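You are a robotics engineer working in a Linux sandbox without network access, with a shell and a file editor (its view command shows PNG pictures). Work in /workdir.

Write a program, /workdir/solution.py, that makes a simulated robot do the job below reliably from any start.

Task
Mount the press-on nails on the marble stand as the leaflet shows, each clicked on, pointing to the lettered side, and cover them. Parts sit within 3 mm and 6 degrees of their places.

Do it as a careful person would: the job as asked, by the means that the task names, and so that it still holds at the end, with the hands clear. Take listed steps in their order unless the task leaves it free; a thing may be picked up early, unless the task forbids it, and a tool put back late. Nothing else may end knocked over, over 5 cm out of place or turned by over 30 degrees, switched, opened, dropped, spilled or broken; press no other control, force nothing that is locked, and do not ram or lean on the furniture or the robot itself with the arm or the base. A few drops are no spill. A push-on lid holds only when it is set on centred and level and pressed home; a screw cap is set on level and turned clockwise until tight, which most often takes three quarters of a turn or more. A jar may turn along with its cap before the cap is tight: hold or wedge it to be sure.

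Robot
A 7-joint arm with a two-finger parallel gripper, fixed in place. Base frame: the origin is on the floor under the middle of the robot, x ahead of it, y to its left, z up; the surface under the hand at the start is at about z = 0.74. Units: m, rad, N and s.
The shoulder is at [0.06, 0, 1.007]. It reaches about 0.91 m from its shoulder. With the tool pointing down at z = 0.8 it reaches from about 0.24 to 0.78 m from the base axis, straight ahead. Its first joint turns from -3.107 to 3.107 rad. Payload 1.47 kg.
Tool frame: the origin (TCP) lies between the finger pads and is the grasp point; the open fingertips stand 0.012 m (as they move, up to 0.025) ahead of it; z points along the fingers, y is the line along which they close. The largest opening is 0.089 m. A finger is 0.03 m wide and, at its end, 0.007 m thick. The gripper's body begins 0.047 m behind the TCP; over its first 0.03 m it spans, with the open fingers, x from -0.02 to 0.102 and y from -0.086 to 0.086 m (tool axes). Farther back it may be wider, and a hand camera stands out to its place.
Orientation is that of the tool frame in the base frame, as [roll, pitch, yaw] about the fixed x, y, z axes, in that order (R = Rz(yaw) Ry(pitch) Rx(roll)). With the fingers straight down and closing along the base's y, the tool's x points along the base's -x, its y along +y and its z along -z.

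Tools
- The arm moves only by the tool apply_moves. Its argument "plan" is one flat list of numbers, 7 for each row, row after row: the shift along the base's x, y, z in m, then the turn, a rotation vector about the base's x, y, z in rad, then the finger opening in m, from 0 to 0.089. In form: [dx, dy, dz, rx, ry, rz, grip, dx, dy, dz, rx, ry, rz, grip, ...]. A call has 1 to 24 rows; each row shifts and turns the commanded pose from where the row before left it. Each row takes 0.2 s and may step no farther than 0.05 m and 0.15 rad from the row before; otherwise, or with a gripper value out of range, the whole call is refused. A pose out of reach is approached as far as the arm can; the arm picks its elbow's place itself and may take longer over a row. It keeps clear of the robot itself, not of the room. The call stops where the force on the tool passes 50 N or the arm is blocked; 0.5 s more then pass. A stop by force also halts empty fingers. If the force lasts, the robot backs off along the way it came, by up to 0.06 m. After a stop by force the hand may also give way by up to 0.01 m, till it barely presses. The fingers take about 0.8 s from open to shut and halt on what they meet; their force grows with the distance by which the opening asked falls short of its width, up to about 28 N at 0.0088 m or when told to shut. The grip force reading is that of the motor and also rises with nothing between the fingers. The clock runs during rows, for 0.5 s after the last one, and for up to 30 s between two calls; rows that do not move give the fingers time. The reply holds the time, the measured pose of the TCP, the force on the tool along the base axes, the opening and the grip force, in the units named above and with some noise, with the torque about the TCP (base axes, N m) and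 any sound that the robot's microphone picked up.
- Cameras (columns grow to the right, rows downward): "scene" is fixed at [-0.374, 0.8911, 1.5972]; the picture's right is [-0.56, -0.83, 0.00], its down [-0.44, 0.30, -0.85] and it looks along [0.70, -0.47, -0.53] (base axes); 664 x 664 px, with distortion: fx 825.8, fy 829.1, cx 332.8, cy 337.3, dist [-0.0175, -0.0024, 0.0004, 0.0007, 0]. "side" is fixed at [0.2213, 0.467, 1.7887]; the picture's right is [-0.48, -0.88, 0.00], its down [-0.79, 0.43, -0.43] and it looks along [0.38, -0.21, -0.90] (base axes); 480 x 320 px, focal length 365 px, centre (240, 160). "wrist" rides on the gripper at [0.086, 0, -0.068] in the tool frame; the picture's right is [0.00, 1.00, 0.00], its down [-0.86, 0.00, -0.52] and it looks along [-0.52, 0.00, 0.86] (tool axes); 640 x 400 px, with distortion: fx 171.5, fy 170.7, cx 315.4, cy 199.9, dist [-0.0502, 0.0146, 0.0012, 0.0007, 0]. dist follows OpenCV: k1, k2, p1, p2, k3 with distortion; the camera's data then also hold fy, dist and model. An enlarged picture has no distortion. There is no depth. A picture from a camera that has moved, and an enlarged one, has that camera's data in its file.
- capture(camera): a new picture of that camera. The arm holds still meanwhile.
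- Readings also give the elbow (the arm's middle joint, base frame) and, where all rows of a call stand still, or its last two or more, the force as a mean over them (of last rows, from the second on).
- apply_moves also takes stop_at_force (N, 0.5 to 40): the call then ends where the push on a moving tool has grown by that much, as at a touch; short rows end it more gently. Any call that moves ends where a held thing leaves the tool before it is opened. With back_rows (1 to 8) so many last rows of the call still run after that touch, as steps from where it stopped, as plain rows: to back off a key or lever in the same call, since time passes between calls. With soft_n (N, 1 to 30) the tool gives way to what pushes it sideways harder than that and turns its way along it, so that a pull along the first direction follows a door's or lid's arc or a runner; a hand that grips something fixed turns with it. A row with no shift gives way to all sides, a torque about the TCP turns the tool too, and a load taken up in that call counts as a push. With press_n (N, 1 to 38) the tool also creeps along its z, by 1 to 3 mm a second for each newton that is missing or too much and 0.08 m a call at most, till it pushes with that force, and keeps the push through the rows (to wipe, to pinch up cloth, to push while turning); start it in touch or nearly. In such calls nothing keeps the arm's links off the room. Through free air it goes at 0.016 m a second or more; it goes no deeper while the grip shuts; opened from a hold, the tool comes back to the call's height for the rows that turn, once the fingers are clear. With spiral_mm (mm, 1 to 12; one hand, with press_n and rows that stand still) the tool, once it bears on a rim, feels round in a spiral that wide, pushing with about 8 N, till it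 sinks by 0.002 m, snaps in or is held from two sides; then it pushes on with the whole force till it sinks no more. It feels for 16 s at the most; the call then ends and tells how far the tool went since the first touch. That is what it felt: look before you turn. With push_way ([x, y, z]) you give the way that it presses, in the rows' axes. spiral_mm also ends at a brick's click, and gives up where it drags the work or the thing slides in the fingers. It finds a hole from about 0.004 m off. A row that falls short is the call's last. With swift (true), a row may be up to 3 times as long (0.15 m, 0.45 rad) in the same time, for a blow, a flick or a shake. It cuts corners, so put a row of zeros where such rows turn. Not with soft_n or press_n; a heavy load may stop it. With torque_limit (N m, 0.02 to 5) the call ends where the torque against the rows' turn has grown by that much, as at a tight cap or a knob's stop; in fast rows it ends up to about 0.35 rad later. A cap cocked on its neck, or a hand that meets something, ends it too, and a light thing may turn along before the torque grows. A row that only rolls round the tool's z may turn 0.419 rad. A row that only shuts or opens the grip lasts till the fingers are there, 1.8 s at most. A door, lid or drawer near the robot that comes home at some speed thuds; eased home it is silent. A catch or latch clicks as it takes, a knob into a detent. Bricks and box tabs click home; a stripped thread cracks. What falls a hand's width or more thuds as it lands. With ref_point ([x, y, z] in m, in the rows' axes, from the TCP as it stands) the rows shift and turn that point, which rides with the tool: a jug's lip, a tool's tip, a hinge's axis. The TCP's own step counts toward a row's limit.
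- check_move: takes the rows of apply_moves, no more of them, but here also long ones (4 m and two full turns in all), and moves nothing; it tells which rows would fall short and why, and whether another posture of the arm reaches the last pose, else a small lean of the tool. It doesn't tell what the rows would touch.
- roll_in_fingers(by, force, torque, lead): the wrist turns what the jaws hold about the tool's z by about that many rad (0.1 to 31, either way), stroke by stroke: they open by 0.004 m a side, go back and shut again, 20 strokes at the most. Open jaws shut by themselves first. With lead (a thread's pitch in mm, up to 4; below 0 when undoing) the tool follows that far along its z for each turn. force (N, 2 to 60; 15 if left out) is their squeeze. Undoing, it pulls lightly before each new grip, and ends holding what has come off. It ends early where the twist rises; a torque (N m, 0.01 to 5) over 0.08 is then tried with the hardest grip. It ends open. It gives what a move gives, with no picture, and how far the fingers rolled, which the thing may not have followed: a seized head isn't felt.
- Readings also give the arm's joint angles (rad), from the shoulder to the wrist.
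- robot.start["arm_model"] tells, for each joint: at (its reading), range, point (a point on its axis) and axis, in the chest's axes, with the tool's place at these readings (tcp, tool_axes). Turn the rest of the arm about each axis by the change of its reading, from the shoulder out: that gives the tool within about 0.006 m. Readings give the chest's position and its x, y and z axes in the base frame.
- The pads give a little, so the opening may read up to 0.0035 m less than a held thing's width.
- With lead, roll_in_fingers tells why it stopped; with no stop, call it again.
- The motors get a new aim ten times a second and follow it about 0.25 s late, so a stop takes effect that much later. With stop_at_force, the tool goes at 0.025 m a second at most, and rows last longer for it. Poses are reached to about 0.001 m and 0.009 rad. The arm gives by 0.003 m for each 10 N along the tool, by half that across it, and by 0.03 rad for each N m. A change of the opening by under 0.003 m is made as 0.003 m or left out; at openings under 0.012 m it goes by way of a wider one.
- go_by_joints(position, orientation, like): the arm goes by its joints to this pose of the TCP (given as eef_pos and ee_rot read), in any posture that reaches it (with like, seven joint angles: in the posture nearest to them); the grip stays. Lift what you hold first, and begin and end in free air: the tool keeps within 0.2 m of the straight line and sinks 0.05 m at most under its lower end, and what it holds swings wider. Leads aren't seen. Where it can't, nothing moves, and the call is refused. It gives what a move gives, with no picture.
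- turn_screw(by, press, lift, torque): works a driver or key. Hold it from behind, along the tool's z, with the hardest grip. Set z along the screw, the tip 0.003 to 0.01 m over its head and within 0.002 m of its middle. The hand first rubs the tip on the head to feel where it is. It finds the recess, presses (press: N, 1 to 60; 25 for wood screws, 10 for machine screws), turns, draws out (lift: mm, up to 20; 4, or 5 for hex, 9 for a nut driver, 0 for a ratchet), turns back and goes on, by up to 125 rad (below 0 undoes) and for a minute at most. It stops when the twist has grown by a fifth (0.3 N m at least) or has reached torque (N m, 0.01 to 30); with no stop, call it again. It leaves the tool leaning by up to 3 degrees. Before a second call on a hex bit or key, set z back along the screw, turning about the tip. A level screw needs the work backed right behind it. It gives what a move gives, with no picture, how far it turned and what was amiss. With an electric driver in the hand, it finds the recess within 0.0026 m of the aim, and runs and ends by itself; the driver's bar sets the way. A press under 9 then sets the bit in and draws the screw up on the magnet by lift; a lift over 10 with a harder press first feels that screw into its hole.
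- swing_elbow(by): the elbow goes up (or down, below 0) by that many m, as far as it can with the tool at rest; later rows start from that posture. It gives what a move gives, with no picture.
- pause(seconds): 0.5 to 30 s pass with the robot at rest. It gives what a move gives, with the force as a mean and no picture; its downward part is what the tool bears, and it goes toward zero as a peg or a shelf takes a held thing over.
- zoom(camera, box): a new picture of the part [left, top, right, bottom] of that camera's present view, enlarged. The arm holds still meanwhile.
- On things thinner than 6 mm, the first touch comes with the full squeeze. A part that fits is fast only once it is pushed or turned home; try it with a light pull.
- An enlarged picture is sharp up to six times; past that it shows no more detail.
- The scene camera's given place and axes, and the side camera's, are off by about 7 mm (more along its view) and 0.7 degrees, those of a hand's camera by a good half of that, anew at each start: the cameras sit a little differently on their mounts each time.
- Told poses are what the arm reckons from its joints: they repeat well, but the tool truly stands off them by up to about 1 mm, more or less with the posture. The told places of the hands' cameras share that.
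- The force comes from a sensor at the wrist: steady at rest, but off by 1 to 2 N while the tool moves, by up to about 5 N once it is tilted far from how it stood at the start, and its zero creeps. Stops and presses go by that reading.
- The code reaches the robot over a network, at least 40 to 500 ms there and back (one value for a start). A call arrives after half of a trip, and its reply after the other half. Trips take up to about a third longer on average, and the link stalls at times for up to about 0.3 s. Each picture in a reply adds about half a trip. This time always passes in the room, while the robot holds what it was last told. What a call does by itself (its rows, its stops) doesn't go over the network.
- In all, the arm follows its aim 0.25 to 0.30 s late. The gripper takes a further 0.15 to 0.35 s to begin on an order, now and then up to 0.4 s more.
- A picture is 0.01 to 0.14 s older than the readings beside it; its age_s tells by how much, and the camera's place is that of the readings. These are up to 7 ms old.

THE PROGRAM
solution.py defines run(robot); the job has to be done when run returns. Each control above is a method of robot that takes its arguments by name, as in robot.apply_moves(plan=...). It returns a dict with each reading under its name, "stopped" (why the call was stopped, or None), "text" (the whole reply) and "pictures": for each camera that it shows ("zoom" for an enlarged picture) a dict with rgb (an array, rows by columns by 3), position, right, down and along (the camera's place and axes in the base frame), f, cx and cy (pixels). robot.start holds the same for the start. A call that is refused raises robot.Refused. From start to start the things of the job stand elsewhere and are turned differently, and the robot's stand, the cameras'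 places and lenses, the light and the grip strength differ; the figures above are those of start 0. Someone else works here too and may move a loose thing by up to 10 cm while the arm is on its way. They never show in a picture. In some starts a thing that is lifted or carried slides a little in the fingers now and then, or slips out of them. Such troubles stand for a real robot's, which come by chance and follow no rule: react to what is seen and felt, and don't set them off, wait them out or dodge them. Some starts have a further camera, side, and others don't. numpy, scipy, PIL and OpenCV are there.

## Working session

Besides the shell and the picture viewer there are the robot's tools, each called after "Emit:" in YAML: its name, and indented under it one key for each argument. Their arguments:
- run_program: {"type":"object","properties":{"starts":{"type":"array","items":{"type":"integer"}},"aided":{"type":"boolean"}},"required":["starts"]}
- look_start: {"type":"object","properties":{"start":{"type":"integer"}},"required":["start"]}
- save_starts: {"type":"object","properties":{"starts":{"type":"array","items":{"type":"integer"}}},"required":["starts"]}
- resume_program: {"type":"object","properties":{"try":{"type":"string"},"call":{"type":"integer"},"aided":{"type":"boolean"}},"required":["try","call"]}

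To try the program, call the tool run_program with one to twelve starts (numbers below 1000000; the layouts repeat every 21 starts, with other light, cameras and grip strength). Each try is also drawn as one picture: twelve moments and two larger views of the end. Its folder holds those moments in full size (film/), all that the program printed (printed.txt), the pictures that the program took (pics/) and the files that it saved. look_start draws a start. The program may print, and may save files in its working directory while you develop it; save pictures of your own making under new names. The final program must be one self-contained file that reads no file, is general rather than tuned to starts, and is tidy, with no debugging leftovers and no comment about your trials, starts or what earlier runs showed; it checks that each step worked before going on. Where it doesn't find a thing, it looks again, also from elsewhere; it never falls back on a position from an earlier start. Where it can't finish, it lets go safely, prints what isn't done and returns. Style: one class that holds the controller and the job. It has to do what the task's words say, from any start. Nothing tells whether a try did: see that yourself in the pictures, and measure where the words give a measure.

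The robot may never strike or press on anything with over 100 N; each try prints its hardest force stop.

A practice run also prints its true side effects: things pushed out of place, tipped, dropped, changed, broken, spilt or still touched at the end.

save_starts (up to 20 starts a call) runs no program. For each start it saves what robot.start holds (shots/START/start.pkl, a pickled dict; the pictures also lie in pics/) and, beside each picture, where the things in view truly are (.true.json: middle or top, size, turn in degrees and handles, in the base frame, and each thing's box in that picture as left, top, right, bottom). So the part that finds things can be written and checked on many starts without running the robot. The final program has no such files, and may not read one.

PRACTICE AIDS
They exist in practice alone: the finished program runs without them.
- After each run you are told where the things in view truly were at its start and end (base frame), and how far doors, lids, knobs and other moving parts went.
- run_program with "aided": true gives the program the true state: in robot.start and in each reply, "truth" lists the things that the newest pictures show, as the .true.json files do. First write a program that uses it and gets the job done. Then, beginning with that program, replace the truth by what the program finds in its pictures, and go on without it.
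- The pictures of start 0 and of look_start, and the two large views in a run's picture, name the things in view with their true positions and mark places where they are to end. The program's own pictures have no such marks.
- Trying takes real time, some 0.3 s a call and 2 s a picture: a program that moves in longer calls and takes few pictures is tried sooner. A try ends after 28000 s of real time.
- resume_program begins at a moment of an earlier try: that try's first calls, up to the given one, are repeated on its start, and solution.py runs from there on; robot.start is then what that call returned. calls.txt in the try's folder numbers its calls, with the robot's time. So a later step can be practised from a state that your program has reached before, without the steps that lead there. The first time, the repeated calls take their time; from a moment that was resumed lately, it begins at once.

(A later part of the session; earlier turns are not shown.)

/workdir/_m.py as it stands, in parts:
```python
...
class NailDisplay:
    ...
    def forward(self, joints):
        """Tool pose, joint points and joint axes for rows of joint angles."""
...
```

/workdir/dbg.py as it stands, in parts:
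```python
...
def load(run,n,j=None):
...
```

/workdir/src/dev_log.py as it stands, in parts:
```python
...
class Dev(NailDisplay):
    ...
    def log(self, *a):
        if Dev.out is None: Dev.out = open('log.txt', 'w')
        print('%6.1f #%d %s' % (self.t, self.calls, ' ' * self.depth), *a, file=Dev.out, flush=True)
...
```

```bash
cd /workdir && cat src/dev_log.py e.py dbg.py lg.sh sb.sh; ls runs; cat u7.py | head -40
```

```text
import pickle, time, traceback
np.set_printoptions(suppress=True, linewidth=200, precision=2)
def brief(x):
    if isinstance(x, Thing):
        return '<%s %s rpy%s s%.2f%s>' % (x.kind, (x.place*1e3).round(1), Rotation.from_matrix(x.axes).as_euler('xyz', degrees=True).round(1), x.share, '' if x.seat is None else ' seat%d' % x.seat)
    if isinstance(x, Record):
        if hasattr(x, 'rgb'): return 'v%d' % x.n
        if hasattr(x, 'put'): return 'grasp(w%.1f o%.1f tcp%s lean%.0f put%s c%.1f)' % (x.width*1e3, x.opening*1e3, (x.tcp*1e3).round(1), -np.degrees(np.arcsin(x.axes[2,0])), None if x.put is None else round(x.put/DEG), x.cost)
        return 'rec'
    if isinstance(x, np.ndarray): return str((x*1e3).round(1)) if x.shape == (3,) else 'arr'
    if isinstance(x, (list, tuple)): return '[' + ' '.join(brief(y) for y in x[:3]) + (' ..]' if len(x) > 3 else ']')
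    if isinstance(x, float): return '%.4g' % x
    return str(x) if not callable(x) else 'fn'
class Dev(NailDisplay):
    n = 0; depth = 0; t = 0; calls = 0; quiet = 0
    out = None; shares = []
    def log(self, *a):
        if Dev.out is None: Dev.out = open('log.txt', 'w')
        print('%6.1f #%d %s' % (self.t, self.calls, ' ' * self.depth), *a, file=Dev.out, flush=True)
    def read(self, reply):
        self.t = reply.get('time', 0)
        if reply.get('heard') or reply.get('stopped'): self.log('!', reply.get('heard'), (reply.get("stopped") or "")[:38], (np.array(reply['eef_pos'])*1e3).round(1), np.array(reply['ft_force']), 'w%.1f' % (reply['width']*1e3))
        super().read(reply)
    def view(self, shot, tcp, axes, opening):
        self.n += 1
        held = self.held and pose(self.held.kind, self.held.place, self.held.axes)
        pickle.dump(dict(shot={k: (cv2.imencode('.png', v)[1] if k == 'rgb' else v) for k, v in shot.items()}, tcp=tcp, axes=axes, opening=opening, joints=self.joints, tag=self.task, truth=self.truth,
                         state=dict({k: getattr(self, k) for k in 'balance dim table_top table mount_error clutter haze'.split()},
                                    **{k: (lambda x: x and vars(x))(getattr(self, k)) for k in ('stand', 'cover', 'leaflet', 'held')},
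                                    **{k: [vars(x) for x in getattr(self, k)] for k in ('parts', 'boards')})), open('v%03d.pkl' % self.n, 'wb'))
        v = super().view(shot, tcp, axes, opening); v.n = self.n
        return v
    def fit(self, thing, views, play, *a, **k):
        before = pose(thing.kind, thing.place, thing.axes)
        share = super().fit(thing, views, play, *a, **k)
        self.shares.append(share)
        if not self.quiet:
            self.log('fit', thing.kind, brief(views), 's%.2f' % share, 'd', ((thing.place - before.place)*1e3).round(2), (rotvec(thing.axes @ before.axes.T)/DEG).round(2), *(['mount', self.mount_error/np.repeat([MM, DEG], 3)] if k.get('calibrate') else []))
        return share
    def recognise(self, kind, near, views, known=(), attitude=None):
        self.quiet += 1; r = super().recognise(kind, near, views, known, attitude); self.quiet -= 1
        self.log('recognise', brief(views), brief(r), 'd', ((middle(r) - near)*1e3).round(2), '' if attitude is None else 'dyaw %.1f' % (rotvec(r.axes @ attitude.T)[2]/DEG))
        return r
    def refit(self, thing, view, play, frame):
        self.quiet += 1; r = super().refit(thing, view, play, frame); self.quiet -= 1
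        self.log('refit', brief(view), brief(r), 'd', ((r.place - thing.place)*1e3).round(2), (rotvec(r.axes @ thing.axes.T)/DEG).round(1)); return r
    def face_cover(self, cover, span):
        a = pose('cover', cover.place, cover.axes); super().face_cover(cover, span)
        self.log('face_cover v%d' % self.n, brief(cover), 'd', ((cover.place - a.place)*1e3).round(2), (rotvec(cover.axes @ a.axes.T)/DEG).round(1))
    def check_seats(self):
        self.quiet += 1; self.shares = []; super().check_seats(); self.quiet -= 1; self.log('seats best', max(self.shares, default=0))
    def hold(self, thing):
        super().hold(thing); self.log('hold', (thing.place_in_hand*1e3).round(2), 'w%.1f' % (self.width*1e3), brief(thing))
    pressing = None
    def press(self):
        self.pressing = self.tcp
        try: return super().press()
        finally: self.pressing = None
    def rows(self, *a, **k):
        r = super().rows(*a, **k)
        if self.pressing is not None: self.log('bear', ((self.tcp - self.pressing)*1e3).round(1), self.wrench)
        return r
    def hop(self, tcp, axes, joints):
        self.aim = (self.joints, joints, self.tcp, tcp); super().hop(tcp, axes, joints)
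    def reach(self, tcp, axes=None, within=0.6 * MM):
        t0 = self.t; super().reach(tcp, axes, within); self.log('reach %.0fs' % (self.t - t0), (tcp*1e3).round(1), 'err', ((self.tcp - tcp)*1e3).round(2), '' if axes is None else (rotvec(self.axes @ axes.T)/DEG).round(2))
    def feel_down(self, depth, force=2.5, step=MM):
        a = self.tcp; r = super().feel_down(depth, force, step); self.log('feel_down %.1f' % (depth*1e3), r, ((self.tcp - a)*1e3).round(2), self.wrench[:3]); return r
def traced(name):
    plain = getattr(Dev, name)
    def f(self, *a, **k):
        self.log(name, *[brief(x) for x in a]); self.depth += 1; t0 = time.process_time()
        try:
            r = plain(self, *a, **k)
            if r is not None and name not in ('survey', 'calibrate', 'look_in_hand'): self.log('->', brief(r), 'cpu %.1f' % (time.process_time() - t0))
            return r
        except Setback as e:
            self.log('SETBACK', e); raise
        finally: self.depth -= 1
    setattr(Dev, name, f)
for name in 'survey calibrate search inspect note plan pick release set_aside insert line_up check_seats make_room nudge shift press confirm mount push_home straighten let_go'.split(): traced(name)
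def run(robot):
    pickle.dump(dict(robot.start), open('start.pkl', 'wb'))
    Dev.truth = None
    d = Dev(robot)
    def counted(name):
        plain = getattr(robot, name)
        def f(**k):
            try: r = plain(**k)
            except robot.Refused as e: d.log('REFUSED', name, str(e)[:30], *d.aim); raise
            d.calls += 1
            if name == 'zoom': d.truth = r.get('truth')
            return r
        setattr(robot, name, f)
    for name in ('apply_moves', 'go_by_joints', 'pause', 'zoom'): counted(name)
    try: d.work()
    except Exception: print(traceback.format_exc()[-700:])
    print('t %.0f calls %d pics %d cpu %.0f' % (d.t, d.calls, d.n, time.process_time()))
import re
def sub(f,a,b,n=1):
    s=open('src/'+f).read(); assert s.count(a)>=1,(f,a); assert n!=1 or s.count(a)==1,(f,a,s.count(a)); open('src/'+f,'w').write(s.replace(a,b))
def between(f,a,b,new):
    s=open('src/'+f).read(); i=s.index(a); k=s.index(b,i+1) if b else len(s); open('src/'+f,'w').write(s[:i]+new+s[k:])
import numpy as np, cv2, pickle, glob, os, sys, subprocess
from data import mont, Rb
subprocess.run('cd /workdir; cat src/a_head.py > _m.py; echo >> _m.py; cat src/b_motion.py src/c_camera.py src/d_vision.py src/e_survey.py src/f_grasp.py src/g_find.py src/h_job.py >> _m.py',shell=True)
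from _m import *
np.set_printoptions(suppress=True,linewidth=170,precision=2)
def load(run,n,j=None):
    d='runs/'+run
    if j is None:
        r=Rb(); r.start=pickle.load(open(d+'/start.pkl','rb')); j=NailDisplay(r)
    v=pickle.load(open(d+'/v%03d.pkl'%n,'rb')); v['shot']['rgb']=cv2.imdecode(v['shot']['rgb'],1)
    st=v['state']; mk=lambda x: x and Thing(**{k:w for k,w in x.items() if k in Thing.__dataclass_fields__})
    for k,x in st.items(): setattr(j,k,[mk(y) for y in x] if k in('parts','boards') else mk(x) if k in('stand','cover','leaflet','held') else x)
    if j.held: j.held=min([t for t in j.things() if t.kind==j.held.kind],key=lambda t:np.linalg.norm(t.place-j.held.place))
    j.tcp,j.axes,j.width=v['tcp'],v['axes'],v['opening']; j.grip=j.width
    if 'joints' in v: j.joints=v['joints']
    w=j.view(v['shot'],v['tcp'],v['axes'],v['opening']); w.truth=v['truth']; w.n=n
    return j,w
def draw(j,w,things=(),text=''):
    im=np.clip(w.rgb*(1 if j.balance is None else j.balance),0,255).astype(np.uint8).copy()
    for t in things:
        if t is None: continue
        for u in j.outline(w,t)[1][::2]: cv2.circle(im,tuple(np.round(u).astype(int).tolist()),1,(255,0,255),-1)
    cv2.putText(im,'v%d %s'%(w.n,text),(4,20),0,.7,(255,255,0),2)
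    return cv2.resize(im,(640,400))
def sheet_of(items,cols=3,w=500,over=True):
    ims=[]
    for run,n in items:
        j,v=load(run,n); ims.append(draw(j,v,j.things() if over else [],run[4:]))
    mont(ims,'m.png',cols,w)
if __name__=='__main__':
    items=[];over=True
    for a in sys.argv[1:]:
        if a=='raw': over=False
        elif '_' in a: run=a
        else: items.append((run,int(a)))
    sheet_of(items,over=over)
#!/bin/sh
# lg.sh dir pattern before after [nth]
f=runs/$1/log.txt; n=$(grep -n "$2" $f | sed -n "${5:-1}p" | cut -d: -f1); a=$((n-$3)); [ $a -lt 1 ] && a=1
sed -n "${a},$((n+$4))p" $f | sed -E 's/: the force on the tool changed[^[]*/ /; s/: the force on the tool ch/ /; s/  +/ /g; s/\[ /[/g' | cut -c1-170
#!/bin/sh
# sb.sh RUN [before]: context of the first line of each setback
for f in runs/$1*/log.txt; do echo "== $f"; awk -v B=${2:-3} '{h[NR]=$0} / pick /{p=$0} /SETBACK/{ if (NR>last+1) { if (p!=lp) print p; lp=p; for(i=NR-B;i<=NR;i++) if (h[i]!=p) print h[i]; print ""}; last=NR}' $f | sed -E 's/: the force on the too//; s/  +/ /g; s/\[ /[/g' | cut -c1-165; done
002_start1
003_start1
004_start2
005_start1
006_start1
007_start1
008_start1
009_start1
010_start1
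010_start22
010_start43
011_start0
011_start8
012_start0
012_start1
012_start10
012_start11
012_start12
012_start2
012_start3
012_start4
012_start5
012_start6
012_start7
012_start9
013_start13
013_start14
013_start15
013_start16
013_start17
013_start18
013_start19
014_start0
014_start1
014_start2
014_start3
015_start0
015_start1
015_start2
015_start3
016_start0
016_start1
016_start2
016_start3
016_start4
016_start5
017_start10
017_start11
017_start12
017_start13
017_start14
017_start15
017_start16
017_start17
017_start6
017_start7
017_start8
017_start9
018_start12
018_start16
018_start17
018_start18
018_start19
018_start6
018_start7
from dbg import *
import sys,re
from scipy.optimize import least_squares
def things(v):
    T=v.truth; return T['things'] if isinstance(T,dict) else T
def corr(j,v,t,reach=4):
    P,px,n=j.outline(v,t); off,seen=j.edges(v,px,n,reach,.08); k=seen&(abs(off)<2.5)
    return (P[k]-t.place)@t.axes,px[k]+off[k,None]*n[k],n[k]
def gather(run):
    j=None; L=open('runs/'+run+'/log.txt').read()
    n0=int(re.findall(r'fit stand \[v(\d+) [^\n]*mount',L)[-1]); V=[]
    for n in range(n0-1,n0+8): j,v=load(run,n,j); V.append(v)
    s=pose('stand',j.stand.place,j.stand.axes); j.fit(s,V[1:],(4,4,0,0,0,2),(20,14,10,7,5,4,4),calibrate=True); m0=j.mount_error.copy(); D=[]
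    for v in V[1:]:
        c=pose('stand',s.place,s.axes); j.fit(c,[v],(3,3,3,1,1,2),(8,5,4)); D.append((v,)+corr(j,v,c))
    t=pose('fingertips',V[0].tcp,V[0].tool); j.fit(t,[V[0]],(2,2,0,0,0,0),(24,16,10,6,4),V[0].tool); F=(V[0],)+corr(j,V[0],t)
    H=[]; table=j.table
    for a,b,rest in re.findall(r'recognise \[v(\d+) v(\d+)\] <holder ([^\n]*)',L):
        x=[float(q) for q in re.findall(r'-?\d+\.\d*',rest)]
        if abs(x[3])+abs(x[4])>8 or x[6]<.7: continue
        for n in (a,b):
            j,v=load(run,int(n),j); h=pose('holder',np.array(x[:3])*MM,np.eye(3))
            T=min([q for q in things(v) if q['name']=='nail tip holder'],key=lambda q:np.linalg.norm(q['centre']-middle(h)),default=None)
            if T is None or np.linalg.norm(T['centre']-middle(h))>.01: continue
            if j.fit(h,[v],(2,2,2,0,0,0),(8,5,4))>.6: H.append((v,)+corr(j,v,h)+(np.array(T['centre'])-(0,0,.023),))
    return dict(m0=m0,s=s,D=D,F=F,H=H,table=table,true=[x for x in things(V[1]) if 'marble' in x['name']][0])
if __name__=='__main__':
    out={}
    for run in ['016_start%d'%s for s in range(6)]+['017_start%d'%s for s in range(6,18)]:
        g=gather(run)
        for d in g['D']+g['H']+[g['F']]: d[0].rgb=d[0].soft=d[0].classes=d[0].truth=None
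        g['s']=(g['s'].place,g['s'].axes); out[run]=g
    pickle.dump(out,open('cal.pkl','wb')); print(g['true'],len(g['H']))
```

```bash
cd /workdir && cp -r src src_v3 && grep -n "SETBACK" runs/018_start7/log.txt | head -8 | cut -c1-150; ./lg.sh 018_start7 "held up" 14 12; grep -n "error=\|, error" src/*.py | cut -c1-140
```

```text
11:  65.4 #47     SETBACK the stand was not felt
12:  65.4 #47    SETBACK the stand was not felt
13:  65.4 #47   SETBACK the stand was not felt
378: 902.6 #656    SETBACK the red nail slipped out of the fingers
379: 902.6 #656   SETBACK the red nail slipped out of the fingers
399: 953.4 #693    SETBACK the white nail slipped out of the fingers
400: 953.4 #693   SETBACK the white nail slipped out of the fingers
420:1005.7 #729     SETBACK the pink nail was not gripped well
1913.8 #1409 ! None stopped in row 5: the force on the too [462.3 267.4 837.3] [0.7 0.2 1.2] w15.1
1915.0 #1410 feel_down 20.0 True [0.4 -0.4 -1.6] [0.9 0.1 0.6]
1915.0 #1410 hold [0.9 0.73 29.85] w15.1 <red [463.6 267.7 807.6] rpy[-0.2 -0.1 167.6] s0.55>
1917.1 #1412 SETBACK the red nail does not go in
1917.1 #1412 SETBACK the red nail does not go in
1917.1 #1412 let_go
1918.4 #1413 set_aside 0
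1926.1 #1418 reach 2s [329.3 -141. 781.8] err [0.2 0.13 -0.74] [-0.11 -0.03 0.07]
1929.0 #1419 ! None stopped in row 11: the force on the to [330. -140.6 772.6] [0.4 0.2 0.8] w15.1
1931.4 #1421 ! None stopped in row 3: the force on the too [330.1 -140.7 772.6] [0.5 0. 0.4] w15.1
1932.6 #1422 feel_down 25.0 True [0.6 0.2 -8.5] [0.4 0.1 0.4]
1932.6 #1422 release 0.01
1936.6 #1425 search
1942.8 #1429 REFUSED go_by_joints it found no way there; nothing [-0.12 -0.8 -0.98 3.05 -2.52 0.13 0.93] [-0.78 -1.92 -0.74 3.06 -0.91 0.96 -0.02] [0.33 -0.15 0.88] [0.13
1944.3 #1430 SETBACK the arm was held up on its way
1944.3 #1430 let_go
1944.3 #1430 search
1944.3 #1430 check_seats
1947.1 #1433 REFUSED go_by_joints it found no way there; nothing [-0.43 -0.87 -0.86 3.07 -2.43 -0.01 0.88] [0.28 -1.92 -0.01 3.06 -0.84 1.17 -0.25] [0.31 -0.17 0.91] [0.2
1948.2 #1434 SETBACK the arm was held up on its way
1948.2 #1434 SETBACK the arm was held up on its way
1948.2 #1434 let_go
1948.2 #1434 search
1948.2 #1434 check_seats
1950.1 #1436 REFUSED go_by_joints it found no way there; nothing [-0.51 -0.88 -0.76 3.08 -2.38 -0.06 0.87] [0.3 -1.92 0.01 3.06 -0.81 1.23 -0.31] [0.31 -0.17 0.91] [0.28 
1951.2 #1437 SETBACK the arm was held up on its way
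1951.2 #1437 SETBACK the arm was held up on its way
src/c_camera.py:27:    def eye(self, view, error=None):
src/c_camera.py:32:    def project(self, view, points, error=None):
src/c_camera.py:33:        place, axes = self.eye(view, error)
```

```bash
cd /workdir && cat w9.py; cat w7.py | head -40; tail -5 runs/018_start7/calls.txt | cut -c1-200
```

```text
from dbg import *
from u7 import things
import re
for run in sorted(glob.glob('runs/01[678]*')):
    run=run[5:]; L=open('runs/'+run+'/log.txt').read(); j=None; out=[]
    for m in re.finditer(r'recognise \[v(\d+)\] <(\w+) \[([^]]*)\](?:(?!recognise|SETBACK).)*? hold \[([^]]*)\] w(\S+) <(\w+)[^\n]*\n[^\n]* insert (?:(?!SETBACK).)*?(?:in_hand|refit) v(\d+)',L,re.S):
        if m[2] in ('holder','cover'): continue
        j,v=load(run,int(m[7]),j); T=[t for t in things(v) if m[2]+' p' in t['name']]
        if T: out.append('%s w%s t%d'%(m[2][:3],m[5],T[0].get('tilt',0)))
    print(run.ljust(12),' | '.join(out))
from dbg import *
from u7 import things
import re
runs=['018_start%d'%s for s in (6,7,12,16,17,18,19)]
for run in runs:
    L=open('runs/'+run+'/log.txt').read(); j=None; print(run)
    for blk in re.split(r'\n(?=[^\n]* insert )',L)[1:]:
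        blk=re.split(r'\n[^\n]* (?:release|let_go)',blk)[0]; out=[]
        for m in list(re.finditer(r'refit v(\d+) <(\w+) [^\n]*\n[^\n]* hold ',blk))[:4]:
            j,v=load(run,int(m[1]),j); h=j.held
            if h.kind=='cover': continue
            T=min([t for t in things(v) if (h.kind+' p' in t['name'] or h.kind=='holder' and t['name']=='nail tip holder')],key=lambda t:np.linalg.norm(t['centre']-middle(h)),default=None)
            if T is None: continue
            r=j.refit(h,v,(3,1,4,0,2,4*(h.kind in NAILS)),j.axes)
            tz=T['centre'][2]-(.023 if h.kind=='holder' else .009)
            out.append('true%+5.1f fit%+5.1f s%.2f'%((tz-h.place[2])*1e3,(r.place[2]-h.place[2])*1e3,r.share)); kind=h.kind
        if out: print('  ',kind.ljust(7),' | '.join(out))
1450 1964.0 s apply_moves
1451 1964.9 s apply_moves
1452 1966.0 s apply_moves
1453 1966.9 s apply_moves
1454 1967.8 s apply_moves
```

```bash
cd /workdir && head -16 runs/018_start7/log.txt | cut -c1-190; grep -n "REFUSED" runs/018_start7/log.txt | tail -9 | head -3 | sed -E 's/  +/ /g' | cut -c1-260; python3 w9.py | cut -c1-170; grep -n "SETBACK" runs/018_start7/log.txt | cut -c1-90 | awk 'NR>3' | head -30
```

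```text
   0.0 #0  search
   0.0 #0   survey
  39.3 #34    fit board [v1 v2 v3 ..] s0.58 d [ 1.56 -1.63  0.  ] [0.   0.   1.61]
  39.3 #34    fit board [v1 v2 v3 ..] s0.35 d [-0.3  -0.85  0.  ] [ 0.    0.   -1.74]
  39.3 #34    fit leaflet [v1 v2 v3 ..] s0.57 d [-1.48 -1.48  0.  ] [ 0.    0.   -0.31]
  39.3 #34    fit marble [v1 v2 v3 ..] s0.33 d [2.53 0.3  0.  ] [ 0.    0.   -0.91]
  39.3 #34    fit stand [v1 v2 v3 ..] s0.97 d [-2.27  4.37  0.  ] [0.   0.   0.95] mount [ 4.29  0.2  -8.81  0.26 -0.16  0.14]
  39.3 #34    calibrate
  57.3 #44     reach 7s [536.2 121.  805.3] err [ 0.1 -0.3 -0.4] 
  65.4 #47     feel_down 26.0 False [  0.5  -0.2 -26.6] [ 0.  -0.1  0.2]
  65.4 #47     SETBACK the stand was not felt
  65.4 #47    SETBACK the stand was not felt
  65.4 #47   SETBACK the stand was not felt
  65.4 #47  let_go
  65.4 #47  search
  65.4 #47   survey
819:1820.0 #1330 REFUSED go_by_joints it found no way there; nothing [ 0.84 0.73 -0.65 0.87 -2.73 -1.65 0.58] [ 2.5 -0.73 -1.74 2.06 -0.82 1.11 -1.77] [0.46 0.27 1.05] [0.47 0.27 0.86]
894:1942.8 #1429 REFUSED go_by_joints it found no way there; nothing [-0.12 -0.8 -0.98 3.05 -2.52 0.13 0.93] [-0.78 -1.92 -0.74 3.06 -0.91 0.96 -0.02] [ 0.33 -0.15 0.88] [ 0.13 -0.28 1.07]
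899:1947.1 #1433 REFUSED go_by_joints it found no way there; nothing [-0.43 -0.87 -0.86 3.07 -2.43 -0.01 0.88] [ 0.28 -1.92 -0.01 3.06 -0.84 1.17 -0.25] [ 0.31 -0.17 0.91] [ 0.29 -0.09 1.12]
016_start0   pur w12.8 t0 | red w15.6 t11 | whi w13.6 t0 | pin w12.8 t0 | blu w12.4 t0
016_start1   pur w12.7 t0 | whi w13.7 t0 | red w15.6 t0 | pin w12.7 t1 | blu w12.4 t0
016_start2   pur w12.8 t0 | whi w13.6 t0 | pin w12.8 t1 | blu w12.3 t0 | red w15.6 t0
016_start3   pur w12.8 t0 | whi w13.6 t0 | blu w12.4 t0 | pin w12.8 t0 | red w15.6 t0
016_start4   pur w12.7 t0 | red w15.5 t13 | whi w13.6 t1 | red w15.5 t0 | pin w12.7 t1 | blu w12.5 t0
016_start5   pur w12.7 t0 | whi w13.5 t1 | red w15.7 t1 | pin w12.7 t1 | blu w12.4 t0
017_start10  pur w12.7 t0 | pin w12.7 t0 | blu w12.4 t0 | whi w13.6 t0 | red w15.5 t0
017_start11  pur w13.0 t0 | whi w13.7 t0 | red w15.5 t0 | pin w13.0 t0 | blu w12.2 t1
017_start12  
017_start13  pur w12.8 t0 | whi w13.6 t2 | red w15.7 t0 | pin w12.8 t0 | blu w12.5 t0
017_start14  pur w12.9 t0 | whi w13.7 t0 | blu w12.6 t0 | pin w12.9 t0 | red w15.5 t0
017_start15  pur w12.8 t0 | whi w13.6 t1 | red w15.6 t0 | blu w12.4 t0 | pin w12.8 t0
017_start16  red w15.5 t0 | blu w12.5 t0 | pin w12.7 t0 | pur w12.7 t0
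017_start17  pur w12.9 t0 | red w15.5 t14 | red w15.5 t0 | whi w13.7 t0 | pin w12.9 t0
017_start6   pur w12.9 t1 | whi w13.7 t3
017_start7   
017_start8   pur w12.7 t0 | whi w13.7 t0 | red w15.6 t0 | pin w12.7 t2 | blu w12.3 t0
017_start9   pur w12.9 t0 | whi w13.7 t0 | red w15.5 t0 | pin w12.9 t1 | blu w12.6 t7
018_start12  pur w12.9 t0 | red w15.6 t0 | blu w12.5 t0 | pin w12.9 t0
018_start16  pur w12.7 t0 | red w15.5 t0 | whi w13.5 t0 | blu w12.5 t0 | pin w12.7 t0
018_start17  pur w12.9 t0 | red w15.5 t0 | whi w13.7 t0 | pin w12.9 t0 | blu w12.6 t0
018_start18  pur w12.7 t0 | red w15.6 t0 | whi w13.7 t3 | pin w12.7 t0 | blu w12.3 t0
018_start19  pur w12.8 t2
018_start6   pur w12.9 t0 | red w15.7 t13 | whi w13.7 t0 | red w15.7 t0 | blu w12.3 t0 | pin w12.9 t0
018_start7   pur w13.0 t0 | blu w12.2 t0 | pin w13.0 t3 | pin w13.0 t0 | red w15.5 t19
378: 902.6 #656    SETBACK the red nail slipped out of the fingers
379: 902.6 #656   SETBACK the red nail slipped out of the fingers
399: 953.4 #693    SETBACK the white nail slipped out of the fingers
400: 953.4 #693   SETBACK the white nail slipped out of the fingers
420:1005.7 #729     SETBACK the pink nail was not gripped well
421:1005.7 #729    SETBACK the pink nail was not gripped well
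422:1005.7 #729   SETBACK the pink nail was not gripped well
622:1391.6 #1022    SETBACK the pink nail does not go in
623:1391.6 #1022   SETBACK the pink nail does not go in
719:1588.1 #1170     SETBACK the white nail slipped out of the fingers
720:1588.1 #1170    SETBACK the white nail slipped out of the fingers
721:1588.1 #1170   SETBACK the white nail slipped out of the fingers
884:1917.1 #1412    SETBACK the red nail does not go in
885:1917.1 #1412   SETBACK the red nail does not go in
895:1944.3 #1430   SETBACK the arm was held up on its way
900:1948.2 #1434    SETBACK the arm was held up on its way
901:1948.2 #1434   SETBACK the arm was held up on its way
906:1951.2 #1437    SETBACK the arm was held up on its way
907:1951.2 #1437   SETBACK the arm was held up on its way
912:1954.2 #1440    SETBACK the arm was held up on its way
913:1954.2 #1440   SETBACK the arm was held up on its way
918:1957.1 #1443    SETBACK the arm was held up on its way
919:1957.1 #1443   SETBACK the arm was held up on its way
924:1960.1 #1446    SETBACK the arm was held up on its way
925:1960.1 #1446   SETBACK the arm was held up on its way
930:1963.0 #1449    SETBACK the arm was held up on its way
931:1963.0 #1449   SETBACK the arm was held up on its way
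936:1966.0 #1452    SETBACK the arm was held up on its way
937:1966.0 #1452   SETBACK the arm was held up on its way
```

```bash
cd /workdir && cat > y1.py <<'E'
from dbg import *
j,v=load('018_start7',3)
print(j.arm.points.round(3), j.arm.tcp, j.arm.at)
for q in (0.6,1,1.5,2,2.3,2.5,2.6,2.7,2.8,2.9,3.05):
    J=j.arm.at.copy(); J[3]=q; t,a,p,d=j.forward(J[None]); print(q, np.linalg.norm(p[0,5]-p[0,1]).round(3), np.linalg.norm(p[0,5]-j.shoulder).round(3), ((t[0]-p[0,5])@a[0]).round(3))
import re
for f in sorted(glob.glob('runs/01[678]*/log.txt')):
    for l in open(f):
        if 'REFUSED' in l:
            x=re.findall(r'\[([^]]*)\]',l)
            if len(x)>=4: print(f[5:16],*['['+' '.join('%.1f'%float(q) for q in y.split())+']' for y in x[:2]], x[2], x[3])
E
python3 y1.py | sed -E 's/  +/ /g' | awk 'NR<50' | cut -c1-150
```

```text
[[ 0.06 0. 1.01]
 [ 0.06 0. 1.01]
 [ 0.03 -0.02 1.3 ]
 [ 0.07 0. 1.3 ]
 [ 0.37 0.18 1.34]
 [ 0.37 0.18 1.34]
 [ 0.44 0.22 1.24]] [0.44 0.22 1.09] [ 0.62 -0.14 -0.09 1.84 -0.01 1.44 -2.61]
0.6 0.646 0.646 [-0.07 0.04 0.25]
1 0.62 0.62 [-0.07 0.04 0.25]
1.5 0.554 0.554 [-0.07 0.04 0.25]
2 0.454 0.454 [-0.07 0.04 0.25]
2.3 0.38 0.38 [-0.07 0.04 0.25]
2.5 0.326 0.326 [-0.07 0.04 0.25]
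2.6 0.298 0.298 [-0.07 0.04 0.25]
2.7 0.269 0.269 [-0.07 0.04 0.25]
2.8 0.24 0.24 [-0.07 0.04 0.25]
2.9 0.211 0.211 [-0.07 0.04 0.25]
3.05 0.166 0.166 [-0.07 0.04 0.25]
016_start0/ [1.6 0.2 -0.9 2.4 0.3 0.5 -1.5] [2.3 -0.3 -1.9 2.3 -0.5 0.6 -1.7] 0.43 0.28 0.82 0.47 0.22 0.85
016_start0/ [-0.6 -0.5 0.9 2.9 0.8 0.6 1.1] [-0.9 -0.8 1.3 2.8 1.1 0.9 1.5] 0.34 0.06 0.81 0.33 0.06 0.8 
016_start1/ [1.3 0.4 -0.8 2.3 -0.4 0.2 -2.2] [2.4 -0.3 -2.1 2.3 -0.9 0.5 -2.1] 0.55 0.22 0.84 0.55 0.14 0.85
016_start1/ [0.9 0.2 -0.7 2.4 -0.2 0.3 -2.6] [2.1 -0.7 -1.8 2.0 -0.8 1.1 -2.5] 0.55 0.14 0.85 0.55 0.06 0.87
016_start1/ [-1.6 -0.3 2.0 2.4 0.6 0.6 -0.4] [-0.7 0.3 1.1 2.2 -0.3 0.6 -1.2] 0.47 0.21 0.82 0.51 0.2 0.85
016_start1/ [-1.9 -0.3 2.3 2.2 0.5 0.7 -1.8] [-0.5 0.5 0.9 1.9 -0.4 1.0 -2.5] 0.51 0.2 0.85 0.55 0.19 0.87
016_start2/ [-1.3 -0.9 1.8 2.3 1.0 0.8 -2.4] [-1.0 -0.9 1.6 2.6 1.0 0.8 -2.3] 0.48 0.17 0.79 0.39 0.14 0.79
016_start2/ [-1.3 -0.2 0.7 2.8 1.5 0.8 -2.6] [-1.6 -0.4 1.2 2.9 1.9 0.8 -2.4] 0.38 -0.12 0.82 0.4 -0.12 0.81
016_start2/ [-1.1 -0.7 1.0 2.9 0.6 0.7 -1.4] [-0.7 -0.8 0.8 3.1 0.6 0.4 -1.4] 0.32 -0.1 0.83 0.35 -0.08 0.86
016_start2/ [0.6 -1.7 0.1 3.1 -0.5 1.2 -0.4] [-1.2 -1.9 -0.3 3.1 0.2 1.4 -1.8] 0.29 0.03 1.03 0.19 -0.13 1.03
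016_start2/ [1.5 -0.1 -1.6 2.5 -0.3 0.7 1.5] [0.9 0.2 -1.1 2.3 0.1 0.7 2.0] 0.44 -0.07 0.82 0.49 -0.09 0.84
016_start2/ [1.9 -0.2 -2.0 2.3 -0.4 0.8 2.4] [0.7 0.3 -1.0 2.1 0.4 0.9 2.6] 0.49 -0.09 0.84 0.54 -0.1 0.86
016_start4/ [1.1 0.4 -0.8 2.2 -0.3 0.2 -2.3] [2.3 -0.4 -2.2 2.2 -1.0 0.5 -2.1] 0.6 0.15 0.84 0.6 0.07 0.85
016_start4/ [0.7 0.2 -0.5 2.3 -0.1 0.3 -2.7] [2.1 -0.8 -1.9 1.9 -0.8 1.1 -2.6] 0.6 0.07 0.85 0.59 0. 0.87
016_start4/ [1.2 0.5 -0.8 2.2 -0.5 0.1 -2.1] [2.5 -0.4 -2.2 2.2 -1.1 0.5 -1.9] 0.59 0.22 0.84 0.59 0.13 0.85
016_start4/ [0.7 0.2 -0.5 2.3 -0.2 0.2 -2.5] [2.2 -0.8 -1.9 1.9 -0.8 1.1 -2.5] 0.59 0.13 0.85 0.59 0.05 0.87
016_start4/ [-1.1 0.4 1.0 2.4 0.7 0.1 2.2] [-2.1 -0.5 2.0 2.2 1.1 0.6 2.2] 0.59 -0.08 0.85 0.59 -0.04 0.86
016_start4/ [-0.6 0.2 0.5 2.3 0.1 0.3 2.8] [-2.1 -0.8 1.9 1.9 0.8 1.1 2.6] 0.59 -0.04 0.86 0.59 0. 0.86
016_start5/ [-1.0 -0.7 1.3 1.9 0.7 1.4 2.4] [-0.8 -0.7 1.1 2.0 0.6 1.5 2.4] 0.43 0.32 1.05 0.36 0.26 1.03
016_start5/ [-1.2 -0.8 1.9 1.9 0.8 1.1 2.4] [-0.9 -0.7 1.6 2.3 0.9 1.0 2.6] 0.4 0.4 0.85 0.37 0.3 0.84
016_start5/ [-1.2 -0.8 1.9 2.2 1.4 0.6 2.4] [-1.0 -0.7 1.8 2.5 1.2 0.6 2.5] 0.46 0.34 0.79 0.39 0.3 0.79
016_start5/ [-0.8 -0.5 1.6 2.5 0.9 0.6 2.7] [-1.1 -0.7 1.7 2.2 0.9 1.1 2.6] 0.39 0.3 0.84 0.39 0.3 0.84
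016_start5/ [-1.6 -0.2 2.0 2.4 0.4 0.6 -0.4] [-0.7 0.2 1.1 2.3 -0.3 0.7 -1.3] 0.46 0.22 0.83 0.49 0.18 0.85
016_start5/ [-1.9 -0.2 2.2 2.3 0.3 0.7 -1.7] [-0.7 0.3 1.0 2.1 -0.3 0.9 -2.6] 0.5 0.18 0.85 0.53 0.14 0.87
017_start10 [-0.9 -0.6 1.3 1.9 0.7 1.4 2.4] [-0.8 -0.7 1.1 2.0 0.6 1.5 2.4] 0.43 0.32 1.05 0.36 0.26 1.03
017_start10 [1.4 0.3 -0.9 2.4 -0.6 0.3 -2.2] [2.3 -0.3 -1.9 2.3 -0.9 0.6 -2.2] 0.54 0.21 0.85 0.54 0.14 0.86
017_start10 [1.4 0.5 -0.9 2.2 -0.4 0.3 -2.0] [2.6 -0.3 -2.1 2.3 -1.0 0.6 -1.9] 0.54 0.29 0.84 0.54 0.2 0.85
017_start10 [1.1 0.2 -0.7 2.3 -0.2 0.3 -2.4] [2.2 -0.7 -1.8 2.0 -0.8 1.1 -2.4] 0.54 0.21 0.85 0.54 0.12 0.87
017_start12 [-0.9 -0.7 1.3 1.9 0.7 1.4 2.4] [-0.8 -0.7 1.1 2.0 0.6 1.5 2.4] 0.43 0.33 1.05 0.36 0.26 1.03
017_start12 [-1.4 -0.8 1.9 2.3 1.4 0.7 2.0] [-0.9 -0.7 1.6 2.6 1.3 0.6 2.3] 0.5 0.25 0.79 0.39 0.22 0.79
017_start12 [-1.4 -0.8 1.6 2.3 0.9 1.1 2.0] [-1.0 -0.8 1.5 2.4 0.9 1.0 2.5] 0.47 0.11 0.84 0.39 0.22 0.84
```

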